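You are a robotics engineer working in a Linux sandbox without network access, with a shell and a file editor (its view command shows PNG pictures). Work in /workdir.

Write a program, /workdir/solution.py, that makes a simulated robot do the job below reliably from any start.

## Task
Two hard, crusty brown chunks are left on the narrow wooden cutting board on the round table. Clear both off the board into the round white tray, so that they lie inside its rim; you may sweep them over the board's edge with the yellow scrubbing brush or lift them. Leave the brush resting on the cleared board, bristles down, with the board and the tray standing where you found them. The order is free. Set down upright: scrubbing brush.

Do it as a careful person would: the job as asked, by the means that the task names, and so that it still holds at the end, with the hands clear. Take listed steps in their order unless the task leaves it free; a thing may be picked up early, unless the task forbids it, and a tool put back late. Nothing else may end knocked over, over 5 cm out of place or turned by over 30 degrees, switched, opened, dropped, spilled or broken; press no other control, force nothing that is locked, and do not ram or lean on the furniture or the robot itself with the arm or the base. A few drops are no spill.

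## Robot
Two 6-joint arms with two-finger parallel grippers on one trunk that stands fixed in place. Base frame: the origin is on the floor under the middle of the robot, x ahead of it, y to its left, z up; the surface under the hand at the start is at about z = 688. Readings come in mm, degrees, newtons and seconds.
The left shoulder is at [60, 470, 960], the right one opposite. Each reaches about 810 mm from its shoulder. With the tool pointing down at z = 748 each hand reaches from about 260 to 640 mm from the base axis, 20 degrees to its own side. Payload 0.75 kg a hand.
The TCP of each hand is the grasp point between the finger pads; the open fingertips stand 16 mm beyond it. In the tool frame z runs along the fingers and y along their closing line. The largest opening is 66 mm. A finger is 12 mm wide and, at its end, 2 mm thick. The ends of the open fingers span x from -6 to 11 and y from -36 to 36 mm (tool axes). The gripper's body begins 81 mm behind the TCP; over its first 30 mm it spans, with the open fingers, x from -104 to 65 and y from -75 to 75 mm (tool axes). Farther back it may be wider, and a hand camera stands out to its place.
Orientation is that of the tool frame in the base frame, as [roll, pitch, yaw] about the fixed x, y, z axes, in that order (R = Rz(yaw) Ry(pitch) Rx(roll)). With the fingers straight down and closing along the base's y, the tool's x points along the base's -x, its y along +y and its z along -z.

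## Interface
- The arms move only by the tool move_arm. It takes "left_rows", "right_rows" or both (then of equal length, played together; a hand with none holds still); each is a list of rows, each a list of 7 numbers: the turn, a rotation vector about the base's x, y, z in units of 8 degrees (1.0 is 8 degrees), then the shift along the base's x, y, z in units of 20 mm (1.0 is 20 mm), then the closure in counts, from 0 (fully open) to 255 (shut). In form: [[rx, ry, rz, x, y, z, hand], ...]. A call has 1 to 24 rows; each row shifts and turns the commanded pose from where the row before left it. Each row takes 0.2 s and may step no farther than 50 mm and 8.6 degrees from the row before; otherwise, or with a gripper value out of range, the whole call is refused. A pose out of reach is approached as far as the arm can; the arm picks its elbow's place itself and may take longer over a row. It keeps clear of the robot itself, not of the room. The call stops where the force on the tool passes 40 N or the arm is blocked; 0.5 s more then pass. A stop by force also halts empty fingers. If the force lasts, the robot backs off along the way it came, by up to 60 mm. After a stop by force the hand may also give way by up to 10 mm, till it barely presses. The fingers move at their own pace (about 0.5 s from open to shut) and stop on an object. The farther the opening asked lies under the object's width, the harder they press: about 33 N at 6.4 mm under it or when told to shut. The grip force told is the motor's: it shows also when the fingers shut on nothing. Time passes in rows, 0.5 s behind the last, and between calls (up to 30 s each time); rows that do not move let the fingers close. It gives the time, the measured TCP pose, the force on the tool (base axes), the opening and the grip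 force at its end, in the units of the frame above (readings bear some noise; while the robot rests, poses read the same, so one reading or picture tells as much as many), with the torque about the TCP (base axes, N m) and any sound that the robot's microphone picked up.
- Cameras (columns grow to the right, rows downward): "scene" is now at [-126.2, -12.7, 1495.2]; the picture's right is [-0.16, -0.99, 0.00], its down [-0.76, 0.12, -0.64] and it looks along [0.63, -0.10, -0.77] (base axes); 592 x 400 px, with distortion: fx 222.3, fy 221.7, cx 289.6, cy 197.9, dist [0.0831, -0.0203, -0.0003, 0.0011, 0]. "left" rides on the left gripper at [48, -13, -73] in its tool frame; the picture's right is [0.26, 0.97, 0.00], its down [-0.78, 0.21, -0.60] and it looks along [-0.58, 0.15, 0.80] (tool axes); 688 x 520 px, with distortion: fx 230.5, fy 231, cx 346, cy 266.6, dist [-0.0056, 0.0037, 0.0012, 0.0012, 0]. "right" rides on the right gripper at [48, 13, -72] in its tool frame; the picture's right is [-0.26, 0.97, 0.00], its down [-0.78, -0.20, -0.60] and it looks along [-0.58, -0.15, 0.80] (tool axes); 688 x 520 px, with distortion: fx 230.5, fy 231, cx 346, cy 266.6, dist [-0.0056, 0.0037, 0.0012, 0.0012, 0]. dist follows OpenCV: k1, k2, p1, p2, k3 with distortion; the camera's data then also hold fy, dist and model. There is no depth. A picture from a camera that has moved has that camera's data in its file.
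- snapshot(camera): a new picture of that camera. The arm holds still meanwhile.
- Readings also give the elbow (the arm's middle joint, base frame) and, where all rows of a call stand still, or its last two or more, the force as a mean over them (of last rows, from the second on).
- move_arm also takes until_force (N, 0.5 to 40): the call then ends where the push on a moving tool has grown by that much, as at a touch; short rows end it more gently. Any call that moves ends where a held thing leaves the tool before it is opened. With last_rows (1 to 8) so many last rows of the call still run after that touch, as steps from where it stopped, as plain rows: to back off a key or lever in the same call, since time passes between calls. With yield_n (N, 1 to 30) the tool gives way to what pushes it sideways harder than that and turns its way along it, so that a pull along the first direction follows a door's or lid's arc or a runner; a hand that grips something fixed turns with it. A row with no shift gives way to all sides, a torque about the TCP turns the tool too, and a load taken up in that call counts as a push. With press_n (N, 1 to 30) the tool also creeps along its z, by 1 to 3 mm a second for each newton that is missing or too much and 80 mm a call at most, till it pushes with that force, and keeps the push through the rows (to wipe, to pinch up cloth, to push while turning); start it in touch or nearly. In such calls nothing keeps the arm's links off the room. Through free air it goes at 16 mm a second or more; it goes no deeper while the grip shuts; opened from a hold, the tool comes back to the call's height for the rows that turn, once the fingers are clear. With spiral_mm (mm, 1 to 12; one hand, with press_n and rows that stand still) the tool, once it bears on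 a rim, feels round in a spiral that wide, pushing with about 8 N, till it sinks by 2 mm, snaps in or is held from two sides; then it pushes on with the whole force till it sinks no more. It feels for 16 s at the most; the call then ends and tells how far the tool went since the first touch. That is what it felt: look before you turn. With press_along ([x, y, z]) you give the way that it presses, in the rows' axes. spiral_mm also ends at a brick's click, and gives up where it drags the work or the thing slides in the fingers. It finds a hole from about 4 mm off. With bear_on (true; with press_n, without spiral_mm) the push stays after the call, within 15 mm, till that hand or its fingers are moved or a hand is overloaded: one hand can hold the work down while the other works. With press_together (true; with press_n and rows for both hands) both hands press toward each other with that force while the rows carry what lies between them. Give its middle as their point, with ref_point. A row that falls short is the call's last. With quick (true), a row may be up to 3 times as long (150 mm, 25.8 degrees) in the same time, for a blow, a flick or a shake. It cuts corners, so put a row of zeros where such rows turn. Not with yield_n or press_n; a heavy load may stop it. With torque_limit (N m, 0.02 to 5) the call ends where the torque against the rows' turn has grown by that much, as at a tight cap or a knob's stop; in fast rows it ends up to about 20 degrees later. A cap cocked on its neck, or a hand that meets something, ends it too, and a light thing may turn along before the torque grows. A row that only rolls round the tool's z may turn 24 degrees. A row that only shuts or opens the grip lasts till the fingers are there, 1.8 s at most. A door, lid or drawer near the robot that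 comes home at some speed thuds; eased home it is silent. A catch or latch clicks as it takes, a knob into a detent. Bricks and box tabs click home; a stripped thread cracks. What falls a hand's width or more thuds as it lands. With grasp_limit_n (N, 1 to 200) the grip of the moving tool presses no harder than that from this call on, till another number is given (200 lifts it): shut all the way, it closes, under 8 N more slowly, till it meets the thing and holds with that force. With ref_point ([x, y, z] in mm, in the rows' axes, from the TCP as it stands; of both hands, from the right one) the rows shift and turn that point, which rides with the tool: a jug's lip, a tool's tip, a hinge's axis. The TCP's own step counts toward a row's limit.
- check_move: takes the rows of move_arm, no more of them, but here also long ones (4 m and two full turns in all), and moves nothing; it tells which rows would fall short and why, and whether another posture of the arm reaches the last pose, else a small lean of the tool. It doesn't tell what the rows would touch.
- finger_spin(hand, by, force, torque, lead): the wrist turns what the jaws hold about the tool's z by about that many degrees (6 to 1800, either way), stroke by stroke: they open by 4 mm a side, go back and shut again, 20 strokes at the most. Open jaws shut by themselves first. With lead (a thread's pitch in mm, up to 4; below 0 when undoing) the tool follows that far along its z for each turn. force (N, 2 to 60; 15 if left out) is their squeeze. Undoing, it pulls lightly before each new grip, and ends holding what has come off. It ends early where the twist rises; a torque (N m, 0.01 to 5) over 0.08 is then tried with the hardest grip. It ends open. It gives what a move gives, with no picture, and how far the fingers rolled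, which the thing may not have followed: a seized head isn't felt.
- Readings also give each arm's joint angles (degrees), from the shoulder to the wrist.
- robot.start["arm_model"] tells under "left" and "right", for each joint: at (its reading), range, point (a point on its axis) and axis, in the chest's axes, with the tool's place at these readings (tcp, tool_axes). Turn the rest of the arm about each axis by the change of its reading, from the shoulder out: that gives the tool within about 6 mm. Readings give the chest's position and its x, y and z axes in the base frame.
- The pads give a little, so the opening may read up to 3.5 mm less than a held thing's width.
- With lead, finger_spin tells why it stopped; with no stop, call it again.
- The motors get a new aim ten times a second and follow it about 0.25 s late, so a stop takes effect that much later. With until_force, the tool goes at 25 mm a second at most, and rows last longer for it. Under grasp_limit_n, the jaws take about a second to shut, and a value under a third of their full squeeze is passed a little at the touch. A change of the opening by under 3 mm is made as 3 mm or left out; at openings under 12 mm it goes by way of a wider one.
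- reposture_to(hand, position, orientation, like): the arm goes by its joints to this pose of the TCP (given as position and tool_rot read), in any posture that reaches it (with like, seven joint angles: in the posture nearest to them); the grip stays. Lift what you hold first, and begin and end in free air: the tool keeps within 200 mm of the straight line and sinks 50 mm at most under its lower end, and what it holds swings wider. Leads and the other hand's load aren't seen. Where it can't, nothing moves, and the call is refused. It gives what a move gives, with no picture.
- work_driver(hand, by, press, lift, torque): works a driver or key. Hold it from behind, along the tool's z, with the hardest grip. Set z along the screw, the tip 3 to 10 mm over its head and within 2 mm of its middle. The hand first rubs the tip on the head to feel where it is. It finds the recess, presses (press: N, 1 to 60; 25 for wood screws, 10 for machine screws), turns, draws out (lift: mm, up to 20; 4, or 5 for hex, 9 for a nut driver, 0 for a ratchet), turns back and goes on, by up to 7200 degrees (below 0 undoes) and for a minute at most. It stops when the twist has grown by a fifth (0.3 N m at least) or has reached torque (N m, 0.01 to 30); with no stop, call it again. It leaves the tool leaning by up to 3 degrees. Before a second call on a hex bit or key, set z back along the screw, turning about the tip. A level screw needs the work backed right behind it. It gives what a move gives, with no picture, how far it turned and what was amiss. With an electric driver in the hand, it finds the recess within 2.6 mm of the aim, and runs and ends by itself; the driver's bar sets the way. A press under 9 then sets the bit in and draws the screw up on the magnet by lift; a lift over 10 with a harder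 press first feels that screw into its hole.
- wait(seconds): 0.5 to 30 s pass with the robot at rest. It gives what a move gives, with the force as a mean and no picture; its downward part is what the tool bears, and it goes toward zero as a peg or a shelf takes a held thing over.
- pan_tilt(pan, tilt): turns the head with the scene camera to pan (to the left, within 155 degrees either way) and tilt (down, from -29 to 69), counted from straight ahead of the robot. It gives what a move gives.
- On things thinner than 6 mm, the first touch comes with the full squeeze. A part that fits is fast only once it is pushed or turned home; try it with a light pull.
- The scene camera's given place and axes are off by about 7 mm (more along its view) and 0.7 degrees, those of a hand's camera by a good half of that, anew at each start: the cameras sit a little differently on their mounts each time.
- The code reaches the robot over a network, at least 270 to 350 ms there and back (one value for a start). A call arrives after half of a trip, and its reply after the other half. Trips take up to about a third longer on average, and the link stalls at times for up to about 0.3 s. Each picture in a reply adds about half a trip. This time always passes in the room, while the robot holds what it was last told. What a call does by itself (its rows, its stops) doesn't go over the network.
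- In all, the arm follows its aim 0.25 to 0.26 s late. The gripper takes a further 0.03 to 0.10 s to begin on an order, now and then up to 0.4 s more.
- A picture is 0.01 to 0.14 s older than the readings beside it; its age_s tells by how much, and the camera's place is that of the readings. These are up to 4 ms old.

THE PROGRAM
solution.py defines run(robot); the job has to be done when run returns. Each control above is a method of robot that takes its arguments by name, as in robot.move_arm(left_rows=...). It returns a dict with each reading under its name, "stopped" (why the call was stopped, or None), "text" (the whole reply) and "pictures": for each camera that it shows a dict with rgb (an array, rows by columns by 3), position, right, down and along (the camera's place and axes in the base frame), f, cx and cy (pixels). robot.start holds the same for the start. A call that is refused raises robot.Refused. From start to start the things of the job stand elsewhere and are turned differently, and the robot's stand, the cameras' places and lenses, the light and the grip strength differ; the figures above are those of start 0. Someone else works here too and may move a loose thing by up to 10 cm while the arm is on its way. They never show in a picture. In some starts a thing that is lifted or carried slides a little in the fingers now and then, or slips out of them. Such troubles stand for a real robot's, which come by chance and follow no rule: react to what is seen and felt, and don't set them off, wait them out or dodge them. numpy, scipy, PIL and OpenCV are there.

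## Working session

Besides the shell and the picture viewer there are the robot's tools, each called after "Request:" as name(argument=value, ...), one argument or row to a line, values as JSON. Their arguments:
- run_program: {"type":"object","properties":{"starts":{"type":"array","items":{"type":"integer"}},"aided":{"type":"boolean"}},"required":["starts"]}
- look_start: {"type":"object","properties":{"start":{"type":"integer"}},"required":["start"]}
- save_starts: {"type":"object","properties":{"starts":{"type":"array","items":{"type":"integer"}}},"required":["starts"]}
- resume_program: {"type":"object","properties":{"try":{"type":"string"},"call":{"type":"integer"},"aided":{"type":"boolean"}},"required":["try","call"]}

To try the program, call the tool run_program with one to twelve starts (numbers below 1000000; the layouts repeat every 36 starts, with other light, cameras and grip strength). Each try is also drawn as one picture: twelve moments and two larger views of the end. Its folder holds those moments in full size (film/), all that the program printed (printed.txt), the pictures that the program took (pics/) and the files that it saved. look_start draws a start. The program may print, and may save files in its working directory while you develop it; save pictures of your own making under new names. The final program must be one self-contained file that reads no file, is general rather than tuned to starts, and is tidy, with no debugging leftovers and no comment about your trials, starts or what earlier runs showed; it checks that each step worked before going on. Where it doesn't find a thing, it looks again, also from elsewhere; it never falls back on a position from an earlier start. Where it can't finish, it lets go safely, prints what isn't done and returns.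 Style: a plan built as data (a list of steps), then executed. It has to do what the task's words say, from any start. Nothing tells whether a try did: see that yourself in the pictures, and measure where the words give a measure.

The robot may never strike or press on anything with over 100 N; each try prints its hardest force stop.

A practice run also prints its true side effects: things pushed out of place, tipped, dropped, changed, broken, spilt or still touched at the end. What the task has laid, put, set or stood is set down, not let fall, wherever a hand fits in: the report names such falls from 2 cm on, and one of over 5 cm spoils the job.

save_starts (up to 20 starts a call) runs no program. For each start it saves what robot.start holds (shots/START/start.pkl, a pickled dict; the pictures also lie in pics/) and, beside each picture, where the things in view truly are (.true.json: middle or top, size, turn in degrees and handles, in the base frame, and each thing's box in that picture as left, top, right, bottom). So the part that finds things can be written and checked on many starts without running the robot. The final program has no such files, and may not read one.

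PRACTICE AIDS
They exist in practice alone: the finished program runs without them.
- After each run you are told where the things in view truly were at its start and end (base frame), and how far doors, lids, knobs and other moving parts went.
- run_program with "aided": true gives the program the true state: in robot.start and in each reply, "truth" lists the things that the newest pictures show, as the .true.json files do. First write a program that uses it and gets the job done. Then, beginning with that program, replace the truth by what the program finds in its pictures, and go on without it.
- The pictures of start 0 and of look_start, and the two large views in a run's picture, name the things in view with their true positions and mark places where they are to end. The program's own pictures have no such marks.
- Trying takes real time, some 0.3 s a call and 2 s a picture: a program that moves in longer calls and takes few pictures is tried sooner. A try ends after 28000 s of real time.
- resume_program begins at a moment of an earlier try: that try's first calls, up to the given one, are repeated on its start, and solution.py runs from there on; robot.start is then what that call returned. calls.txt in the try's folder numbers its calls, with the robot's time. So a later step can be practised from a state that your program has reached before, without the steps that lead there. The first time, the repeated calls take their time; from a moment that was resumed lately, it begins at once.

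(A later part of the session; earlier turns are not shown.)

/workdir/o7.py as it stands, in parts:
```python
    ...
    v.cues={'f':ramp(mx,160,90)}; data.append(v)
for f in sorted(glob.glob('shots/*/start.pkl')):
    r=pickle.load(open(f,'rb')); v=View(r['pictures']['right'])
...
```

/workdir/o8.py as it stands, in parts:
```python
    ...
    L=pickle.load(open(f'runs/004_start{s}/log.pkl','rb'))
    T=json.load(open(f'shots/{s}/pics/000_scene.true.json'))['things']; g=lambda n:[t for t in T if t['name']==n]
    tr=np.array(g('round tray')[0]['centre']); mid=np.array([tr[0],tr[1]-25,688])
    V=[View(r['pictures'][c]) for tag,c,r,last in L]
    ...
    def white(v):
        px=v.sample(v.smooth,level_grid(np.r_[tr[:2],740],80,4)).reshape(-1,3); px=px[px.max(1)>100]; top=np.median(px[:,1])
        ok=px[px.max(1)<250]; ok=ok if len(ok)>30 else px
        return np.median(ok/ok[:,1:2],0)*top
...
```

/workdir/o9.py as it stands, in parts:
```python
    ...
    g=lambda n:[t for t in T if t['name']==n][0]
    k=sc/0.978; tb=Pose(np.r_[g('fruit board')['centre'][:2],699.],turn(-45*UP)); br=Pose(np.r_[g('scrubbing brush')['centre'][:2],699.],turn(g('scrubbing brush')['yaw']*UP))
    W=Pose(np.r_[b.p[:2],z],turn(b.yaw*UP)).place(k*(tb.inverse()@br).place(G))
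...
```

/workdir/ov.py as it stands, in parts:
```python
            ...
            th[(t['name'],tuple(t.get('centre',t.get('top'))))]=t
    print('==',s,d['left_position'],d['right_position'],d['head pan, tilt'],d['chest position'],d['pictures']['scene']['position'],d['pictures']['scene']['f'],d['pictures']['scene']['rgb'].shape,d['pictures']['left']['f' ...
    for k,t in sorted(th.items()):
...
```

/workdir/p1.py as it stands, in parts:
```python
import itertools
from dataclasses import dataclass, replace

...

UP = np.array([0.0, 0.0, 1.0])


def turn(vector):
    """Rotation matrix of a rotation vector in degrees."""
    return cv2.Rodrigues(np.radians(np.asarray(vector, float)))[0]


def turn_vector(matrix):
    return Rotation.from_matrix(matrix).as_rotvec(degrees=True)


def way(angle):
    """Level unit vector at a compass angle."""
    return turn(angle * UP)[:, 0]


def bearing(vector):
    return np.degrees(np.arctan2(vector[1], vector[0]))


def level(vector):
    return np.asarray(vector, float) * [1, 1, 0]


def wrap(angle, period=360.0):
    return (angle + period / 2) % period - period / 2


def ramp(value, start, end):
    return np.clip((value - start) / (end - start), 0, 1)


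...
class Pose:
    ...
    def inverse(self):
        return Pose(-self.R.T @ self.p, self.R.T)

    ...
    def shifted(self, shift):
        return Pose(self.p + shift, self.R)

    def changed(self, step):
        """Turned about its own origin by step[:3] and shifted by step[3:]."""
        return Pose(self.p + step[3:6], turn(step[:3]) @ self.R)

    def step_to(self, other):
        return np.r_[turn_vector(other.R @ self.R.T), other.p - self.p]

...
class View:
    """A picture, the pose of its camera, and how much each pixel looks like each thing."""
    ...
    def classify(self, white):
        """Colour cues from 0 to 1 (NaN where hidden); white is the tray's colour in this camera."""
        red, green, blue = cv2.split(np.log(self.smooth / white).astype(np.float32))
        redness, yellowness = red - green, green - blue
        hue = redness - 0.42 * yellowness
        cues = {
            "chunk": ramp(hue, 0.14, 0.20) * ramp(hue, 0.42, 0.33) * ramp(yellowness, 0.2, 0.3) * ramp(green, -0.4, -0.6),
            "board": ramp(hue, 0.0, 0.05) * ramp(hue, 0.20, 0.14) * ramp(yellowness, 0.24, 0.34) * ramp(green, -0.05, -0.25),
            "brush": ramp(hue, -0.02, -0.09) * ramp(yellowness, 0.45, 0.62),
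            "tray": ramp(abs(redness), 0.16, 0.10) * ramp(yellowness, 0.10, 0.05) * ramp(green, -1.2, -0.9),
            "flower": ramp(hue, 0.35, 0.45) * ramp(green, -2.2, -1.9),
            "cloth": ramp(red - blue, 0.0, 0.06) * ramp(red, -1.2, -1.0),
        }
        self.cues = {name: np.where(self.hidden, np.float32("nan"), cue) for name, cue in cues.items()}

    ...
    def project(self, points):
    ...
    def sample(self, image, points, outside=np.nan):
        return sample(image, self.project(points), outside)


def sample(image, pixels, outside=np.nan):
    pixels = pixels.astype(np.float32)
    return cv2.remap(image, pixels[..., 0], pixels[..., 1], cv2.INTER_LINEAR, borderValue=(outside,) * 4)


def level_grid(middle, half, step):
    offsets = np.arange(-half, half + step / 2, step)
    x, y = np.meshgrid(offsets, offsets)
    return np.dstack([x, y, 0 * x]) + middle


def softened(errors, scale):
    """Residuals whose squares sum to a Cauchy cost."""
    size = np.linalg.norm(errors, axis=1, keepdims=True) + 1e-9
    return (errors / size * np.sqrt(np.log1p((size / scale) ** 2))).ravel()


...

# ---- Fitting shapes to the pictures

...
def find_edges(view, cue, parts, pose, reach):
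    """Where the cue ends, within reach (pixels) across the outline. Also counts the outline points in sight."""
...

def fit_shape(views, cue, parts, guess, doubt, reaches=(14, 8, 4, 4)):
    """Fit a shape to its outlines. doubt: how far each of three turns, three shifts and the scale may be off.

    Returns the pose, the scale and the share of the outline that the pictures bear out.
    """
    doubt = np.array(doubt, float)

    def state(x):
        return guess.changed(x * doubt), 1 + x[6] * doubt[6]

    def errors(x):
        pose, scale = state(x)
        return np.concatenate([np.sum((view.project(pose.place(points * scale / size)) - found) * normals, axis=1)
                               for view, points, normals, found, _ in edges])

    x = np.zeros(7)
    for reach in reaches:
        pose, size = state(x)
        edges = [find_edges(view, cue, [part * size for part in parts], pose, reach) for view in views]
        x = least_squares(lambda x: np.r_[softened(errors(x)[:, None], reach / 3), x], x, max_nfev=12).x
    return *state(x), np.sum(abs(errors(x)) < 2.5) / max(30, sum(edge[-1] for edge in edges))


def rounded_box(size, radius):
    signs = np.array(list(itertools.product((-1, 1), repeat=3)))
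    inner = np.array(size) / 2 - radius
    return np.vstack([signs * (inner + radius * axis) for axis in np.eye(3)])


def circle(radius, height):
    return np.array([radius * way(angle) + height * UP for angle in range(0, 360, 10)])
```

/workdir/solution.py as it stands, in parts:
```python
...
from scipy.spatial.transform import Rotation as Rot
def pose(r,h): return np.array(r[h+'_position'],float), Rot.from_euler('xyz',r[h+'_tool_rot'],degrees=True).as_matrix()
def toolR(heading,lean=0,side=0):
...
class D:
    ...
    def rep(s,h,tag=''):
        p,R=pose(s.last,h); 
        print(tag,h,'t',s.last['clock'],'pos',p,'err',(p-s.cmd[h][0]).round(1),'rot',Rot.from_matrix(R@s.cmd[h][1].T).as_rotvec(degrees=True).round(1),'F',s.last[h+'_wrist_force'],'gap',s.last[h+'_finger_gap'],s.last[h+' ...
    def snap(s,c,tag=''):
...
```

```bash
cd /workdir; cat > head.py <<'E'
"""Lift two chunks off the cutting board into the tray, then stand the brush on the board.

The right arm does the work. Its readings are some millimetres and degrees off, so every picture of its camera is
placed by the pattern of the tablecloth, and the camera is placed on the hand by the fingertips that it sees.
Things are found by colour and fitted by their outlines. Lengths are in mm, angles in degrees.
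"""
E
cat > p2.py <<'E'


def brush_shape():
    """The plate that holds the bristles, and the handle above it; the pointed end lies along +x."""
    edge = [(-76, 16), (-70, 20), (36, 30), (52, 27), (68, 16), (79, 3)]
    plate = [(x, side * y, z) for x, y in edge for side in (-1, 1) for z in (26, 36)]
    arch = [(-73, 36), (-73, 62), (-66, 76), (-54, 82), (24, 84), (40, 79), (52, 62), (60, 36)]
    handle = [(x * pull, side * y, z - drop) for x, z in arch for side in (-1, 1)
              for y, pull, drop in ((7, 1.0, 0), (13, 0.92, 7))]
    return [np.array(plate, float), np.array(handle, float)]


def finger_shape(length):
    """The last millimetres of the two open fingers, in the tool's frame."""
    return [np.array([(x, side * y, 16 - back) for back in (0, length)
                      for x in (-1 - 0.183 * back, 8.5 + 0.233 * back) for y in (33, 35 + back / 3)])
            for side in (-1, 1)]


@dataclass(eq=False)
class Thing:
    """Its pose has the origin in the middle of the underside and x along the length."""
    kind: str
    size: tuple
    pose: Pose
    support: float = 0.0

    @property
    def parts(self):
        if self.kind == "brush":
            return brush_shape()
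        if self.kind == "tray":
            return [np.vstack([circle(TRAY_RADIUS, self.size[2]), circle(TRAY_RADIUS - 8, 4)])]
        return [rounded_box(self.size, 4 if self.kind == "chunk" else 1.5) + self.size[2] / 2 * UP]

    @property
    def middle(self):
        return self.pose.place(self.size[2] / 2 * UP)

    def corners(self, pose=None, grow=(0, 0)):
        """The corners of the underside, with margins along the length and the width."""
        half = np.r_[np.array(self.size[:2]) / 2 + grow, 0]
        return (pose or self.pose).place(half * [[1, 1, 0], [-1, 1, 0], [-1, -1, 0], [1, -1, 0]])

    def covers(self, point, margin=0.0):
        """Whether the point lies over this thing, at least margin inside its edge."""
        local = self.pose.inverse().place(point)[:2]
        if self.kind == "tray":
            return np.linalg.norm(local) < TRAY_RADIUS - margin
        return bool(np.all(abs(local) < np.array(self.size[:2]) / 2 - margin))

    def refitted(self, views, doubt, reaches=(14, 8, 4, 4)):
        pose, support = fit_shape(views, self.kind, self.parts, self.pose, doubt, reaches)
        return replace(self, pose=pose, support=support)


def overlap(first, second):
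    """Whether two convex footprints overlap."""
    return cv2.intersectConvexConvex(*(np.float32(corners[:, :2]) for corners in (first, second)))[0] > 1


def evidence(views, kinds, grid):
    """How much the points of a level grid look like these kinds of thing, over the views that show them."""
    layers = np.array([view.sample(sum(view.cues[kind] for kind in kinds), grid) for view in views])
    return np.float32(np.nansum(layers, axis=0) / np.maximum(np.isfinite(layers).sum(axis=0), 1))


def best_places(image, grid, length, width, count):
    """The level poses at which a rectangle (with no width: a disc) covers the most evidence and leaves none round it."""
    step = grid[0, 1, 0] - grid[0, 0, 0]
    local = level_grid(np.zeros(3), step * round((length / 2 + 25) / step), step)
    yaws = range(0, 180, 10) if width else [0]
    scores = []
    for yaw in yaws:
        x, y = abs(local @ way(yaw)), abs(local @ way(yaw + 90))
        outside = np.maximum(x - length / 2, y - width / 2) if width else np.hypot(x, y) - length / 2
        inner, ring = outside < 0, (outside > 5) & (outside < 17)
        scores.append(cv2.filter2D(image, -1, inner / inner.sum() - 0.6 * ring / ring.sum()))
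    best, which = np.max(scores, axis=0), np.argmax(scores, axis=0)
    places = []
    while len(places) < count and best.max() > 0.25:
        at = np.unravel_index(best.argmax(), best.shape)
        places.append(Pose(grid[at], turn(yaws[which[at]] * UP)))
        best[np.linalg.norm(grid - grid[at], axis=2) < 38] = 0
    return places


def spot_tray(view):
    """Roughly where a pale disc stands among the cloth's flowers, with no knowledge of the light; or None."""
    grid = level_grid(np.array([500, 0, ROUGH_HEIGHT + 40]), 600, 6)
    red, green, blue = cv2.split(np.log(view.sample(view.smooth, grid, 3)))
    pale = np.float32((abs(red - blue) < 0.32) & (green > np.log(95)))
    flower = np.float32((red - green > 0.5) & (red - blue > 0.95) & (red > np.log(80)))
    radius = np.linalg.norm(level_grid(np.zeros(3), 252, 6), axis=2)
    inner, ring = radius < TRAY_RADIUS - 10, (radius > TRAY_RADIUS + 15) & (radius < 250)
    disc = cv2.filter2D(pale - flower, -1, inner / inner.sum())
    score = disc + 2 * np.minimum(cv2.filter2D(flower, -1, ring / ring.sum()), 0.12)
    return level(grid.reshape(-1, 3)[score.argmax()]) if score.max() > 0.95 else None


def tray_colour(views, place):
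    """The colour of the tray's inside in these views, leaving out what is hidden or burnt out."""
    grid = level_grid(level(place) + (ROUGH_HEIGHT + 45) * UP, 75, 3)
    colours = np.vstack([view.sample(np.where(view.hidden[..., None], 0, view.smooth), grid, 0).reshape(-1, 3)
                         for view in views])
    colours = colours[colours.min(axis=1) > 0.6 * np.percentile(colours.min(axis=1), 80)]
    usable = colours[colours.max(axis=1) <= max(250, np.percentile(colours.max(axis=1), 3))]
    return np.median(usable / usable[:, 1:2], axis=0) * np.median(colours[:, 1])


# ---- The arm

class Trouble(Exception):
    """A step did not work."""


def tool_axes(heading, lean=0.0, cant=0.0):
    """Fingers down and closing across the heading; their tips lean towards the heading and cant to its left."""
    return turn(heading * UP) @ turn([cant, 0, 0]) @ turn([0, -lean, 0]) @ np.diag([-1.0, 1.0, -1.0])


class Hand:
    """One arm. Its methods take true poses; error is the step from the pose that it reads to the true one."""

    def __init__(self, robot, side):
        self.robot, self.side = robot, side
        self.reading = robot.start
        self.aim = self.read
        self.error = np.zeros(6)
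        self.closure = OPEN
        model = robot.start["arm_model"][side]
        shoulder, elbow, wrist = (np.array(model["point"][joint]) for joint in (1, 3, 5))
        self.shoulder = np.array(robot.start["chest position"]) + shoulder @ np.array(robot.start["chest axes"])
        self.arm_length = np.linalg.norm(elbow - shoulder) + np.linalg.norm(wrist - elbow)
        self.hand_length = np.linalg.norm(model["tcp"] - wrist)

    @property
    def read(self):
        angles = Rotation.from_euler("xyz", self.reading[self.side + "_tool_rot"], degrees=True)
        return Pose(np.array(self.reading[self.side + "_position"], float), angles.as_matrix())

    @property
    def pose(self):
        return self.read.changed(self.error)

    @property
    def gap(self):
        return self.reading[self.side + "_finger_gap"]

    def outward(self, point):
        return bearing(point - self.shoulder)

    def slack(self, pose):
        """How much farther the wrist could stretch at this pose."""
        pose = pose.changed(-self.error)
        return self.arm_length - np.linalg.norm(pose.p - self.hand_length * pose.R[:, 2] - self.shoulder)

    def rows(self, start, goals, pace):
        rows = []
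        for goal in goals:
            goal = goal.changed(-self.error)
            step = start.step_to(goal)
            count = max(1, int(np.ceil(max(np.linalg.norm(step[3:]) / pace[0], np.linalg.norm(step[:3]) / pace[1]))))
            rows += [[*map(float, step / count / ROW_UNITS), self.closure]] * count
            start = goal
        return rows

    def can_follow(self, goals):
        rows = self.rows(self.aim, goals, (1000, 180))
        return "short" not in self.robot.check_move(**{self.side + "_rows": rows})["text"]

    def play(self, rows, **options):
        """Run rows, and tell why they were stopped, if they were."""
        for first in range(0, len(rows), 24):
            batch = rows[first:first + 24]
            self.reading = self.robot.move_arm(**{self.side + "_rows": batch}, **options)
            for row in batch:
                self.aim = self.aim.changed(np.array(row[:6]) * ROW_UNITS)
            if self.reading["stopped"] or "out of reach" in self.reading["text"]:
                self.aim = self.read
                return self.reading["stopped"] or "out of reach"
        return None

    def move(self, *goals, pace=FREE_PACE):
        """Shift the command by what is missing, so that the sag of the soft joints is made up for."""
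        stopped = self.play(self.rows(self.read, goals, pace))
        if stopped:
            raise Trouble(f"the {self.side} arm was stopped ({stopped})")

    def settle(self, goal, tolerance, pace=FREE_PACE, tries=4):
        """Move till the tool is within the tolerance (along, across and above its heading), and tell if it is."""
        axes = turn(bearing(goal.R[:, 1]) * UP - 90 * UP)
        for _ in range(tries):
            self.move(goal, pace=pace)
            step = self.pose.step_to(goal)
            if np.all(abs(step[3:] @ axes) < tolerance) and np.linalg.norm(step[:3]) < 3:
                return True
        return False

    def grip(self, closure):
        self.closure = closure
        self.play([[0, 0, 0, 0, 0, 0, closure]] * 3)


# ---- What stands where

class Table:
    """The cloth as a map, and the things on it."""

    def __init__(self, robot, hand):
        self.robot, self.hand = robot, hand
        self.given_mount = hand.read.inverse() @ View(robot.start["pictures"][hand.side]).pose
        self.mount = self.fingers = self.white = None
        self.scene = self.scene_white = self.middle = None
        self.maps = []
        self.tray = self.board = self.brush = None
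        self.chunks = []

    def picture(self, camera):
        return View(self.robot.snapshot(camera=camera)["pictures"][camera])

    def find_roughly(self):
        """Find the tray with the head's camera, turning the head where that is needed."""
        for head in (None, (0, 55), (-25, 50), (25, 50), (0, 40)):
            if head:
                self.robot.pan_tilt(pan=head[0], tilt=head[1])
            self.scene = self.picture("scene")
            place = spot_tray(self.scene)
            if place is not None:
                self.middle = place + ROUGH_HEIGHT * UP
                self.scene_white = tray_colour([self.scene], place)
                self.scene.classify(self.scene_white)
                return
        raise Trouble("the table with the tray is not in sight")

    def find_mount(self, views):
        """Place the camera on the hand by the fingertips, which stay dark in all the views."""
        view = copy.copy(views[0])
        view.pose = self.given_mount
        light = np.max([each.smooth.max(axis=2) for each in views], axis=0)
        dark = np.median(view.sample(light, np.array([[part.mean(axis=0) for part in finger_shape(80)]])))
        view.cues = {"finger": ramp(light, 1.9 * dark + 12, 1.2 * dark + 4)}
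        tool, support = fit_shape([view], "finger", finger_shape(30), Pose(np.zeros(3), np.eye(3)),
                                  (0.4, 0.4, 0.4, 9, 9, 9), (35, 25, 14, 8, 4, 4))
        if support < 0.5:
            raise Trouble("the fingertips do not show clearly")
        self.mount = view.pose = tool.inverse() @ self.given_mount
        mask = np.zeros(light.shape, np.uint8)
        for part in finger_shape(75):
            cv2.fillConvexPoly(mask, cv2.convexHull(view.project(part).astype(np.int32)), 1)
        self.fingers = cv2.dilate(mask, np.ones((7, 7))) > 0

    def make_map(self, views):
        """Fit the hand's views and the head's to one another on the cloth."""
        self.find_mount(views)
        for view in views:
            view.pose = view.pose @ self.given_mount.inverse() @ self.mount
            view.hidden = self.fingers
        self.white = tray_colour(views, self.middle)
        for view in views:
            view.classify(self.white)
        read = views[-1].pose @ self.mount.inverse()
        doubts = {self.scene: (0.7, 7), **{view: (3, 6) for view in views}}
        pairs = [(second, first) for first, second in itertools.combinations(doubts, 2)]
        height, agreeing = align_views(doubts, pairs, self.middle, 30, MAP_PASSES)
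        if agreeing < 150:
            raise Trouble("the pictures do not agree on the tablecloth")
        self.middle[2], self.maps = height, views
        self.hand.error = read.step_to(views[-1].pose @ self.mount.inverse())

    def look(self):
        """A picture of the hand's camera, placed on the map; this also corrects the hand's pose."""
        view = self.picture(self.hand.side)
        read = view.pose @ self.given_mount.inverse()
        view.pose = guess = read.changed(self.hand.error) @ self.mount
        view.hidden = self.fingers
        view.classify(self.white)
        _, agreeing = align_views({view: (2, 4)}, [(view, each) for each in self.maps], self.middle, 0, LOOK_PASSES)
        if agreeing < 40:
            view.pose = guess
        self.hand.error = read.step_to(view.pose @ self.mount.inverse())
        return view

    def look_from_head(self):
        view = self.picture("scene")
        view.pose = self.scene.pose
        view.classify(self.scene_white)
        return view

    def floor(self, point):
        """The height of what a thing at this point stands on."""
        if self.tray and self.tray.covers(point):
            return self.middle[2] + TRAY_FLOOR
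        if self.board and self.board.covers(point):
            return self.middle[2] + BOARD_SIZE[2]
        return self.middle[2]

    def guesses(self, views, kinds, height, length, width, count):
        grid = level_grid(self.middle + height * UP, 360, 3)
        places = best_places(evidence(views, kinds, grid), grid, length, width, count)
        return [place.shifted(-height * UP) for place in places]

    def find_tray(self, views):
        fits = [Thing("tray", TRAY_SIZE, pose).refitted(views, (0, 0, 0, 20, 20, 0))
                for pose in self.guesses(views, ["tray"], 45, 2 * TRAY_RADIUS, None, 1)]
        return best_of(fits, 0.4)

    def find_board(self, views):
        fits = [Thing("board", BOARD_SIZE, pose).refitted(views, SLIDING)
                for pose in self.guesses(views, ["board", "chunk", "brush"], 13, *BOARD_SIZE[:2], 2)]
        return best_of(fits, 0.45)

    def find_brush(self, views):
        fits = [Thing("brush", BRUSH_SIZE, self.standing(pose.changed([0, 0, flip, 0, 0, 0]))).refitted(views, SLIDING)
                for pose in self.guesses(views, ["brush"], 50, 150, 45, 2) for flip in (0, 180)]
        return best_of(fits, 0.55)

    def find_chunks(self, views):
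        chunks = []
        for pose in self.guesses(views, ["chunk"], 40, *CHUNK_SIZES[0][:2], 4):
            chunk = best_of([Thing("chunk", size, self.standing(pose)).refitted(views, SLIDING)
                             for size in CHUNK_SIZES], 0.55)
            if chunk and all(np.linalg.norm(chunk.middle - other.middle) > 30 for other in chunks):
                chunks.append(chunk)
        return sorted(chunks, key=lambda chunk: -chunk.support)[:CHUNK_COUNT]

    def standing(self, pose):
        return Pose(level(pose.p) + self.floor(pose.p) * UP, pose.R)

    def find_all(self, views):
        """Find everything anew in these views, and name what was not found."""
        self.tray, self.board = self.find_tray(views), self.find_board(views)
        self.brush, self.chunks = self.find_brush(views), self.find_chunks(views)
        found = {"the tray": self.tray, "the board": self.board, "the brush": self.brush,
                 "a chunk": len(self.chunks) == CHUNK_COUNT}
        return [name for name in found if not found[name]]

    def in_tray(self, chunk):
        return (all(self.tray.covers(corner, 6) for corner in chunk.corners())
                and chunk.pose.p[2] < self.middle[2] + TRAY_FLOOR + 12)

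    def on_board(self, brush):
        body = brush.corners(grow=(-8, -8))
        return brush.pose.tilt < 8 and all(self.board.covers(corner) for corner in body)


def best_of(things, least_support):
    return max((thing for thing in things if thing.support > least_support), key=lambda t: t.support, default=None)


# ---- The job

class Job:
    """The steps. Each one checks its result and raises Trouble where that is not as it should be."""

    def __init__(self, robot):
        self.left, self.hand = Hand(robot, "left"), Hand(robot, "right")
        self.table = Table(robot, self.hand)
        self.grip = self.goal = self.held = None

    def make_room(self):
        """Draw both hands back, out of the head's view of the table."""
        for hand in (self.left, self.hand):
            heading = hand.outward(hand.pose.p)
            hand.move(Pose(hand.shoulder + 230 * way(heading) + 100 * UP, tool_axes(heading)))

    def viewpoint(self, swing, short, height, lean):
        """A pose above the table: swung about the shoulder from the tray, and short of the tray's distance."""
        hand, middle = self.hand, self.table.middle
        heading = hand.outward(middle) + swing
        distance = np.linalg.norm(level(middle - hand.shoulder)) - short
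        pose = Pose(level(hand.shoulder) + distance * way(heading) + (middle[2] + height) * UP, tool_axes(heading, lean))
        return pose.shifted(min(0, hand.slack(pose) - 50) * way(heading))

    def tour(self, viewpoints, look):
        views = []
        for viewpoint in viewpoints:
            self.hand.move(self.viewpoint(*viewpoint))
            views.append(look())
        return views

    def survey(self):
        """Find all things, looking again from elsewhere for any that is missing."""
        table = self.table
        if table.maps:
            views = self.tour(VIEWPOINTS, table.look)
        else:
            self.make_room()
            table.find_roughly()
            views = self.tour(VIEWPOINTS, lambda: table.picture(self.hand.side))
            table.make_map(views)
        missing = table.find_all(views)
        if missing:
            missing = table.find_all(self.tour(OTHER_VIEWPOINTS, table.look) + views[-1:])
        if missing:
            raise Trouble("not found: " + ", ".join(missing))

    def grips(self, thing):
        """Ways to hold a thing, as poses of the tool in its frame, the most upright first."""
        if thing.kind == "brush":
            point, cants = np.array(BRUSH_GRIP, float), (0, 8, -8, 15, -15, 22, -22)
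        else:
            point, cants = (thing.size[2] - CHUNK_GRIP_DEPTH) * UP, (0,)
        options = sorted(itertools.product(range(4, 33, 3), cants), key=lambda option: option[0] + 3 * abs(option[1]))
        return [Pose(point, tool_axes(heading, lean, cant)) for lean, cant in options for heading in (0, 180)]

    def tray_goals(self, chunk, grip):
        """Free places in the tray for a chunk held by this grip; beside the middle, to leave room for the other."""
        table, tray = self.table, self.table.tray
        outward = self.hand.outward(tray.pose.p)
        axes = turn((outward - bearing(grip.R[:, 1]) + 90) * UP)
        side = np.sign(wrap(self.hand.outward(chunk.pose.p) - outward)) or 1
        others = [other.corners() for other in table.chunks if other is not chunk]
        spots = [(back, across) for across in (45, -45, 55, -55, 25, -25, 0) for back in (20, 35)]
        goals = [Pose(tray.pose.p + TRAY_FLOOR * UP - back * way(outward) + side * across * way(outward + 90), axes)
                 for back, across in spots]
        return [goal for goal in goals if not any(overlap(chunk.corners(goal, (12, 30)), other) for other in others)]

    def board_goals(self, thing):
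        """The middle of the board, lengthwise either way round; the way that keeps nearer to the tray's curve first."""
        board = self.table.board
        goals = [Pose(board.pose.p + BOARD_SIZE[2] * UP, turn((board.pose.yaw + flip) * UP)) for flip in (0, 180)]
        tray = self.table.tray.pose.p
        swing = wrap(bearing(board.pose.p - tray) - bearing(thing.pose.p - tray))
        return sorted(goals, key=lambda goal: abs(wrap(goal.yaw - thing.pose.yaw - swing)))

    def route(self, thing, goal):
        """Poses of a thing on its way to above the goal: over the tray's rim to go in, else low and round the tray."""
        table, start = self.table, thing.pose
        rim = table.tray.pose.p[2] + TRAY_SIZE[2]
        crosses_rim = table.tray.covers(goal.p) or table.tray.covers(start.p)
        height = rim + 22 if crosses_rim else table.middle[2] + BOARD_SIZE[2] + 26
        poses = [Pose(level(start.p) + height * UP, start.R)]
        count = 1 if crosses_rim else 1 + int(np.linalg.norm(level(goal.p - start.p)) // 80)
        for share in np.arange(1, count + 1) / count:
            pose = start.changed(share * start.step_to(goal))
            pose = Pose(level(pose.p) + height * UP, pose.R)
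            away = way(bearing(pose.p - table.tray.pose.p))
            while share < 1 and self.distance_to_tray(thing, pose) < 22:
                pose = pose.shifted(4 * away)
            poses.append(pose)
        return poses

    def distance_to_tray(self, thing, pose):
        local = abs(pose.inverse().place(self.table.tray.pose.p)[:2])
        return np.linalg.norm(np.maximum(local - np.array(thing.size[:2]) / 2, 0)) - TRAY_RADIUS

    def choose_grip(self, thing):
        """Choose a grip and a goal such that the arm reaches the whole way with a bent elbow."""
        hand = self.hand
        for slack in (36, 26, 16):
            for grip in self.grips(thing):
                grasp = thing.pose @ grip
                if hand.slack(grasp) < slack or abs(wrap(bearing(grasp.R[:, 1]) - 90 - hand.outward(grasp.p))) > 135:
                    continue
                goals = self.tray_goals(thing, grip) if thing.kind == "chunk" else self.board_goals(thing)
                goals = [goal for goal in goals if hand.slack(goal @ grip) > slack]
                for goal in goals[:2]:
                    way_there = [pose @ grip for pose in self.route(thing, goal)]
                    path = [self.hover(grasp), grasp.shifted(-8 * UP), *way_there, (goal @ grip).shifted(-12 * UP)]
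                    if hand.can_follow(path):
                        self.grip, self.goal = grip, goal
                        return
        raise Trouble(f"no grip takes the {thing.kind} to its place")

    @staticmethod
    def hover(grasp):
        return grasp.shifted(70 * UP - 35 * grasp.R[:, 2])

    def recheck(self, thing):
        """Look at the thing from where the hand is and bring its pose up to date."""
        seen = thing.refitted([self.table.look()], SLIDING, (20, 10, 5, 4))
        step = thing.pose.step_to(seen.pose)
        if seen.support < 0.5 or np.linalg.norm(step[3:]) > 15 or abs(step[2]) > 15:
            raise Trouble(f"the {thing.kind} is no longer where it was")
        thing.pose = seen.pose

    def approach(self, thing):
        """Bring the open fingertips to just above the thing, by sight."""
        hand = self.hand
        hover = self.hover(thing.pose @ self.grip)
        top = max(hand.pose.p[2], hover.p[2] + 20)
        hand.move(hand.pose.shifted((top - hand.pose.p[2]) * UP), hover.shifted(20 * UP), hover)
        self.recheck(thing)
        for height in (55, 40):
            hand.settle((thing.pose @ self.grip).shifted(height * UP), (8, 2.5, 6), NEAR_PACE, tries=2)
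            self.recheck(thing)
        if not hand.settle((thing.pose @ self.grip).shifted(34 * UP), (7, 2.0, 4), NEAR_PACE):
            raise Trouble(f"the hand does not settle above the {thing.kind}")

    def take(self, thing):
        hand = self.hand
        grasp = thing.pose @ self.grip
        hand.move(grasp, pace=SLOW_PACE)
        if 2.5 < hand.pose.p[2] - grasp.p[2] < 14:
            hand.move(grasp, pace=SLOW_PACE)
        if hand.pose.p[2] - grasp.p[2] > 6:
            raise Trouble(f"the fingers do not get down round the {thing.kind}")
        self.recheck(thing)
        hand.grip(SHUT)
        self.held = thing
        self.check_hold()
        self.grip = thing.pose.inverse() @ hand.pose
        self.grip = Pose(self.grip.p * [1, 0, 1], self.grip.R)

    def check_hold(self):
        width = HANDLE_WIDTH if self.held.kind == "brush" else self.held.size[1]
        if not width - 9 < self.hand.gap < width + 6:
            kind, self.held = self.held.kind, None
            raise Trouble(f"the {kind} is not held rightly (opening {self.hand.gap:.0f} mm)")

    def carry(self, thing):
        for pose in self.route(thing, self.goal):
            self.hand.settle(pose @ self.grip, (10, 10, 6), CARRY_PACE, tries=3)
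            self.check_hold()

    def set_down(self, thing):
        """Lower the thing till it bears on what is under it, open, and draw the hand up."""
        hand = self.hand
        self.table.look()
        release = self.goal @ self.grip
        hand.settle(release.shifted(25 * UP), (5, 4, 8), NEAR_PACE, tries=3)
        hand.move(release.shifted(12 * UP), pace=SLOW_PACE)
        self.check_hold()
        self.lower(release.p[2] - 14)
        thing.pose = self.table.standing(hand.pose @ self.grip.inverse())
        hand.grip(OPEN)
        self.held = None
        hand.move(hand.pose.shifted(45 * UP), pace=NEAR_PACE)
        hand.move(self.hover(release))

    def lower(self, lowest):
        """Go down in small steps till the hand no longer follows."""
        hand = self.hand
        while hand.pose.p[2] > lowest:
            before = hand.pose.p[2]
            hand.move(hand.pose.shifted(-6 * UP), pace=SLOW_PACE)
            if before - hand.pose.p[2] < 2.5:
                return

    def let_go(self):
        """Set down whatever is held, open, and rise clear of the table."""
        hand = self.hand
        if self.held and hand.gap > 10:
            self.lower(self.table.middle[2] + 15)
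        self.held = None
        hand.grip(OPEN)
        if self.table.maps:
            hand.move(hand.pose.shifted(max(0, self.table.middle[2] + 170 - hand.pose.p[2]) * UP), pace=NEAR_PACE)

    def misplaced(self):
        table = self.table
        chunks = [chunk for chunk in table.chunks if not table.in_tray(chunk)]
        return chunks + ([] if table.on_board(table.brush) else [table.brush])


def build_plan(job):
    """The steps that are still needed, as (action, arguments); the last one looks at the result."""
    handling = (job.choose_grip, job.approach, job.take, job.carry, job.set_down)
    return [(action, (thing,)) for thing in job.misplaced() for action in handling] + [(job.survey, ())]


def run(robot):
    job = Job(robot)
    plan = [(job.survey, ())]
    for _ in range(ROUNDS):
        try:
            for action, arguments in plan:
                action(*arguments)
        except Trouble as trouble:
            print("Trouble:", trouble)
            plan = [(job.let_go, ()), (job.survey, ())]
            continue
        if not job.misplaced():
            print("Done: both chunks lie in the tray and the brush stands on the board.")
            return
        plan = build_plan(job)
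    print("Not done")
E
python3 - <<'E'
s=open('/workdir/p1.py').read()
s=s.replace("import itertools\n","import copy\nimport itertools\n")
s=s.replace('''UP = np.array([0.0, 0.0, 1.0])
''','''UP = np.array([0.0, 0.0, 1.0])
ROUGH_HEIGHT = 688.0  # of the table; the pictures give the true one

# The things: length, width, height. A chunk may rest on any of its faces.
CHUNK_COUNT = 2
CHUNK_SIZES = ((70, 50, 35), (70, 35, 50), (50, 35, 70))
CHUNK_GRIP_DEPTH = 8
BOARD_SIZE = (260, 100, 13)
TRAY_SIZE = (260, 260, 52)
TRAY_RADIUS, TRAY_FLOOR = 130, 6
BRUSH_SIZE = (163, 63, 84)
BRUSH_GRIP, HANDLE_WIDTH = (-3, 0, 70), 26

# The arm. A pace is the most that a row shifts and turns.
OPEN, SHUT = 0, 255
ROW_UNITS = np.repeat([8.0, 20.0], 3)
FREE_PACE, CARRY_PACE, NEAR_PACE, SLOW_PACE = (32, 7), (16, 4), (12, 4), (7, 3)

# Looking. Viewpoints are as in Job.viewpoint; a pass is a pixel size, a search range and the error scales to fit with.
VIEWPOINTS = ((9, 220, 270, -3), (-4, 190, 310, 0), (-19, 150, 250, 14))
OTHER_VIEWPOINTS = ((-12, 250, 300, -6), (3, 110, 230, 12), (15, 150, 240, 10))
MAP_PASSES = ((2.5, 55, (12, 4, 2)), (1.5, 12, (2, 1)), (1.0, 4, (0.7,)))
LOOK_PASSES = ((2.0, 30, (12, 4, 2)), (1.0, 5, (2, 1)))
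SLIDING = (0, 0, 15, 20, 20, 0)  # how far a pose that is known to be level may be off: three turns, three shifts

ROUNDS = 14


# ---- Geometry
''')
a=s.index("def fit_shape"); b=s.index("def rounded_box")
s=s[:a]+'''def fit_shape(views, cue, parts, guess, doubt, reaches):
    """Fit a shape to its outlines. Returns its pose and the share of the outline that the pictures bear out."""
    def errors(x):
        pose = guess.changed(x * doubt)
        return np.concatenate([np.sum((view.project(pose.place(points)) - found) * normals, axis=1)
                               for view, points, normals, found, _ in edges])

    x = np.zeros(6)
    for reach in reaches:
        edges = [find_edges(view, cue, parts, guess.changed(x * doubt), reach) for view in views]
        x = least_squares(lambda x: np.r_[softened(errors(x)[:, None], reach / 3), x], x, max_nfev=12).x
    return guess.changed(x * doubt), np.sum(abs(errors(x)) < 2.5) / max(30, sum(edge[-1] for edge in edges))


'''+s[b:]
open('/workdir/core.py','w').write(open('/workdir/head.py').read()+s+open('/workdir/p2.py').read())
E
cat > devtail.py <<'E'


# ---- development recorder
import pickle, time, traceback
_LOG = open("dev.txt", "w")
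_REC = []
def _log(*a):
    print(*a, file=_LOG, flush=True)
def _d(t):
    return f"{t.kind}{t.size} p{t.pose.p.round(1)} yaw {t.pose.yaw:.1f} tilt {t.pose.tilt:.0f} s {t.support:.2f}" if t else "None"
def _wrap(cls, name, after=None, before=None):
    f = getattr(cls, name)
    def g(self, *a, **k):
        if before: before(self, *a, **k)
        r = f(self, *a, **k)
        if after: after(self, r, *a, **k)
        return r
    setattr(cls, name, g)
def _play(s, r, rows, **k):
    R = s.reading
    _log(f"   play#{_N[0]} {len(rows)} t{R['clock']} true{s.pose.p.round(1)} read-aim{(s.read.p - s.aim.p).round(1)} F{R[s.side + '_wrist_force']} gap{s.gap} q{[round(x) for x in R[s.side + '_joint angles']]} {r or ''} {[l for l in R['text'].splitlines() if 'sound' in l or 'thud' in l or 'heard' in l] or ''}")
_wrap(Hand, "play", _play)
_wrap(Table, "look", lambda s, r: (_log("   look err", s.hand.error.round(1), "n", _AG[-1]), _REC.append((_N[0], r.pose.p, r.pose.R))))
_wrap(Table, "make_map", lambda s, r, v: (_log("   map", s.middle.round(1), _AG[-1], s.hand.error.round(1), s.mount.p.round(1), s.white.round())))
_wrap(Table, "find_all", lambda s, r, v: _log("   found\n      " + "\n      ".join(_d(t) for t in [s.tray, s.board, s.brush, *s.chunks]), r))
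_wrap(Thing, "refitted", lambda s, r, v, *a, **k: _log("   refit", _d(r), s.pose.step_to(r.pose).round(1)) if len(v) == 1 else None)
_AG = []
_av = align_views
def align_views(*a):
    r = _av(*a); _AG.append(r[1]); return r
for _n in [n for n in ("survey", "choose_grip", "approach", "take", "carry", "set_down", "let_go", "check_place", "aim_again", "lift", "nudge", "stand_up") if hasattr(Job, n)]:
    _wrap(Job, _n, before=lambda s, *a, _n=_n: _log("==", _n, _d(a[0]) if a else ""))
_wrap(Job, "choose_grip", lambda s, r, t: _log("   grip", s.grip.R[:, 2].round(2), "tilt", round(180 - s.grip.tilt), "goal", s.goal.p.round(), round(s.goal.yaw), "slack", round(s.hand.slack(t.pose @ s.grip)), round(s.hand.slack(s.goal @ s.grip))))
_N = [0]
class _Robot:
    def __init__(s, r):
        s._r = r; s.start = r.start; s.Refused = r.Refused; s.calls = [("start", {}, r.start)]
    def __getattr__(s, n):
        f = getattr(s._r, n)
        def g(**k):
            _N[0] += 1; r = f(**k); s.calls.append((n, k, r))
            if n == "check_move" and "short" in r["text"]: _log("   check:", r["text"][:130])
            return r
        return g
_run = run
_print = print
def print(*a, **k):
    if "file" not in k: _log("!!", *a)
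    _print(*a, **k)
def run(robot):
    r = _Robot(robot)
    try:
        _run(r)
    finally:
        pickle.dump(r.calls, open("calls.pkl", "wb"))
E
cat > mk.sh <<'E'
#!/bin/bash
cd /workdir; cat core.py devtail.py > solution.py; python3 -m py_compile solution.py
E
chmod +x mk.sh; ./mk.sh
cat > t1.py <<'E'
from core import *
import pickle,glob,json,time
for f in sorted(glob.glob('shots/*/start.pkl')):
    r=pickle.load(open(f,'rb')); v=View(r['pictures']['scene']); p=spot_tray(v)
    T=json.load(open(f.replace('start.pkl','pics/000_scene.true.json')))['things']; tr=[t for t in T if t['name']=='round tray'][0]['centre']
    print(f.split('/')[1],None if p is None else (p[:2]-tr[:2]).round(),end='; ')
print()
OUT=pickle.load(open('all.pkl','rb'))
class H: pass
for s,(V,z,b,sc,T,tags,ns) in OUT.items():
    t=Table.__new__(Table); t.tray=t.board=None; tr=[x for x in T if x['name']=='round tray'][0]['centre']; t.middle=np.r_[tr[:2],z]
    t0=time.time(); m=t.find_all(V[1:4]); 
    br=[x for x in T if x['name']=='scrubbing brush'][0]; bo=[x for x in T if x['name']=='fruit board'][0]
    off=t.board.pose.p[:2]-bo['centre'][:2]
    print(s,m,round(time.time()-t0,1),[round(x.support,2) if x else None for x in[t.tray,t.board,t.brush,*t.chunks]],'tray',(t.tray.pose.p[:2]-tr[:2]-off).round(),'brush',t.brush and ((t.brush.pose.p[:2]-br['centre'][:2]-off).round(),round(wrap(t.brush.pose.yaw-br['yaw']),1)),[(c.size,round(c.pose.yaw)) for c in t.chunks])
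E
python3 t1.py 2>&1 | sed 's/np.float64//g'
```

```text
0 [4. 0.]; 1 [-14. -18.]; 10 [16. -7.]; 11 [-1. -2.]; 12 [35. 11.]; 13 [ -1. -12.]; 14 [10. -7.]; 15 [ 33. -12.]; 17 [ -7. -19.]; 18 [ 3. -6.]; 19 [-1. -6.]; 2 [-14.  -6.]; 20 [-2. -6.]; 21 [-13.  -1.]; 22 [27.  0.]; 23 [-1.  0.]; 24 [-20.  -6.]; 25 [-3.  0.]; 26 [ -7. -18.]; 27 [-14.   0.]; 28 [-31. -12.]; 29 [-20. -18.]; 3 [11. 12.]; 30 [11.  0.]; 31 [-2.  0.]; 32 [-13.  -6.]; 33 [10.  0.]; 34 [17.  0.]; 35 [-14.  18.]; 4 [-19. -19.]; 45 [ -3. -18.]; 5 [-1. 12.]; 6 [-25.   0.]; 7 [35. -8.]; 8 [-19.  -7.]; 
2 [] 1.4 [(0.91), (0.62), (0.96), (0.96), (0.96)] tray [-5. -4.] brush (array([-4., -0.]), (0.7)) [((70, 50, 35), 45), ((70, 50, 35), 45)]
6 [] 1.6 [(0.78), (0.9), (0.97), (0.98), (0.97)] tray [-3. -1.] brush (array([1., 5.]), (0.9)) [((70, 50, 35), 46), ((70, 50, 35), 45)]
10 [] 1.6 [(0.79), (0.64), (0.99), (0.97), (0.96)] tray [-5. -3.] brush (array([-4.,  2.]), (0.6)) [((70, 50, 35), 44), ((70, 50, 35), 44)]
14 [] 1.3 [(0.51), (0.89), (0.97), (0.99), (0.92)] tray [-4. -2.] brush (array([3., 1.]), (1.2)) [((70, 50, 35), 46), ((70, 50, 35), 45)]
17 [] 1.3 [(0.73), (0.91), (0.97), (0.99), (0.96)] tray [-3. -1.] brush (array([1., 1.]), (0.7)) [((70, 50, 35), 45), ((70, 50, 35), 45)]
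19 [] 1.4 [(0.82), (0.66), (0.97), (0.96), (0.95)] tray [-1. -6.] brush (array([-2., -1.]), (0.2)) [((70, 50, 35), 45), ((70, 50, 35), 45)]
23 [] 1.4 [(0.86), (0.62), (0.97), (0.99), (0.97)] tray [-5. -4.] brush (array([-4.,  0.]), (0.3)) [((70, 50, 35), 44), ((70, 50, 35), 45)]
25 [] 1.4 [(0.81), (0.54), (0.97), (0.98), (0.96)] tray [-2. -8.] brush (array([-2., -0.]), (0.8)) [((70, 50, 35), 44), ((70, 50, 35), 46)]
```

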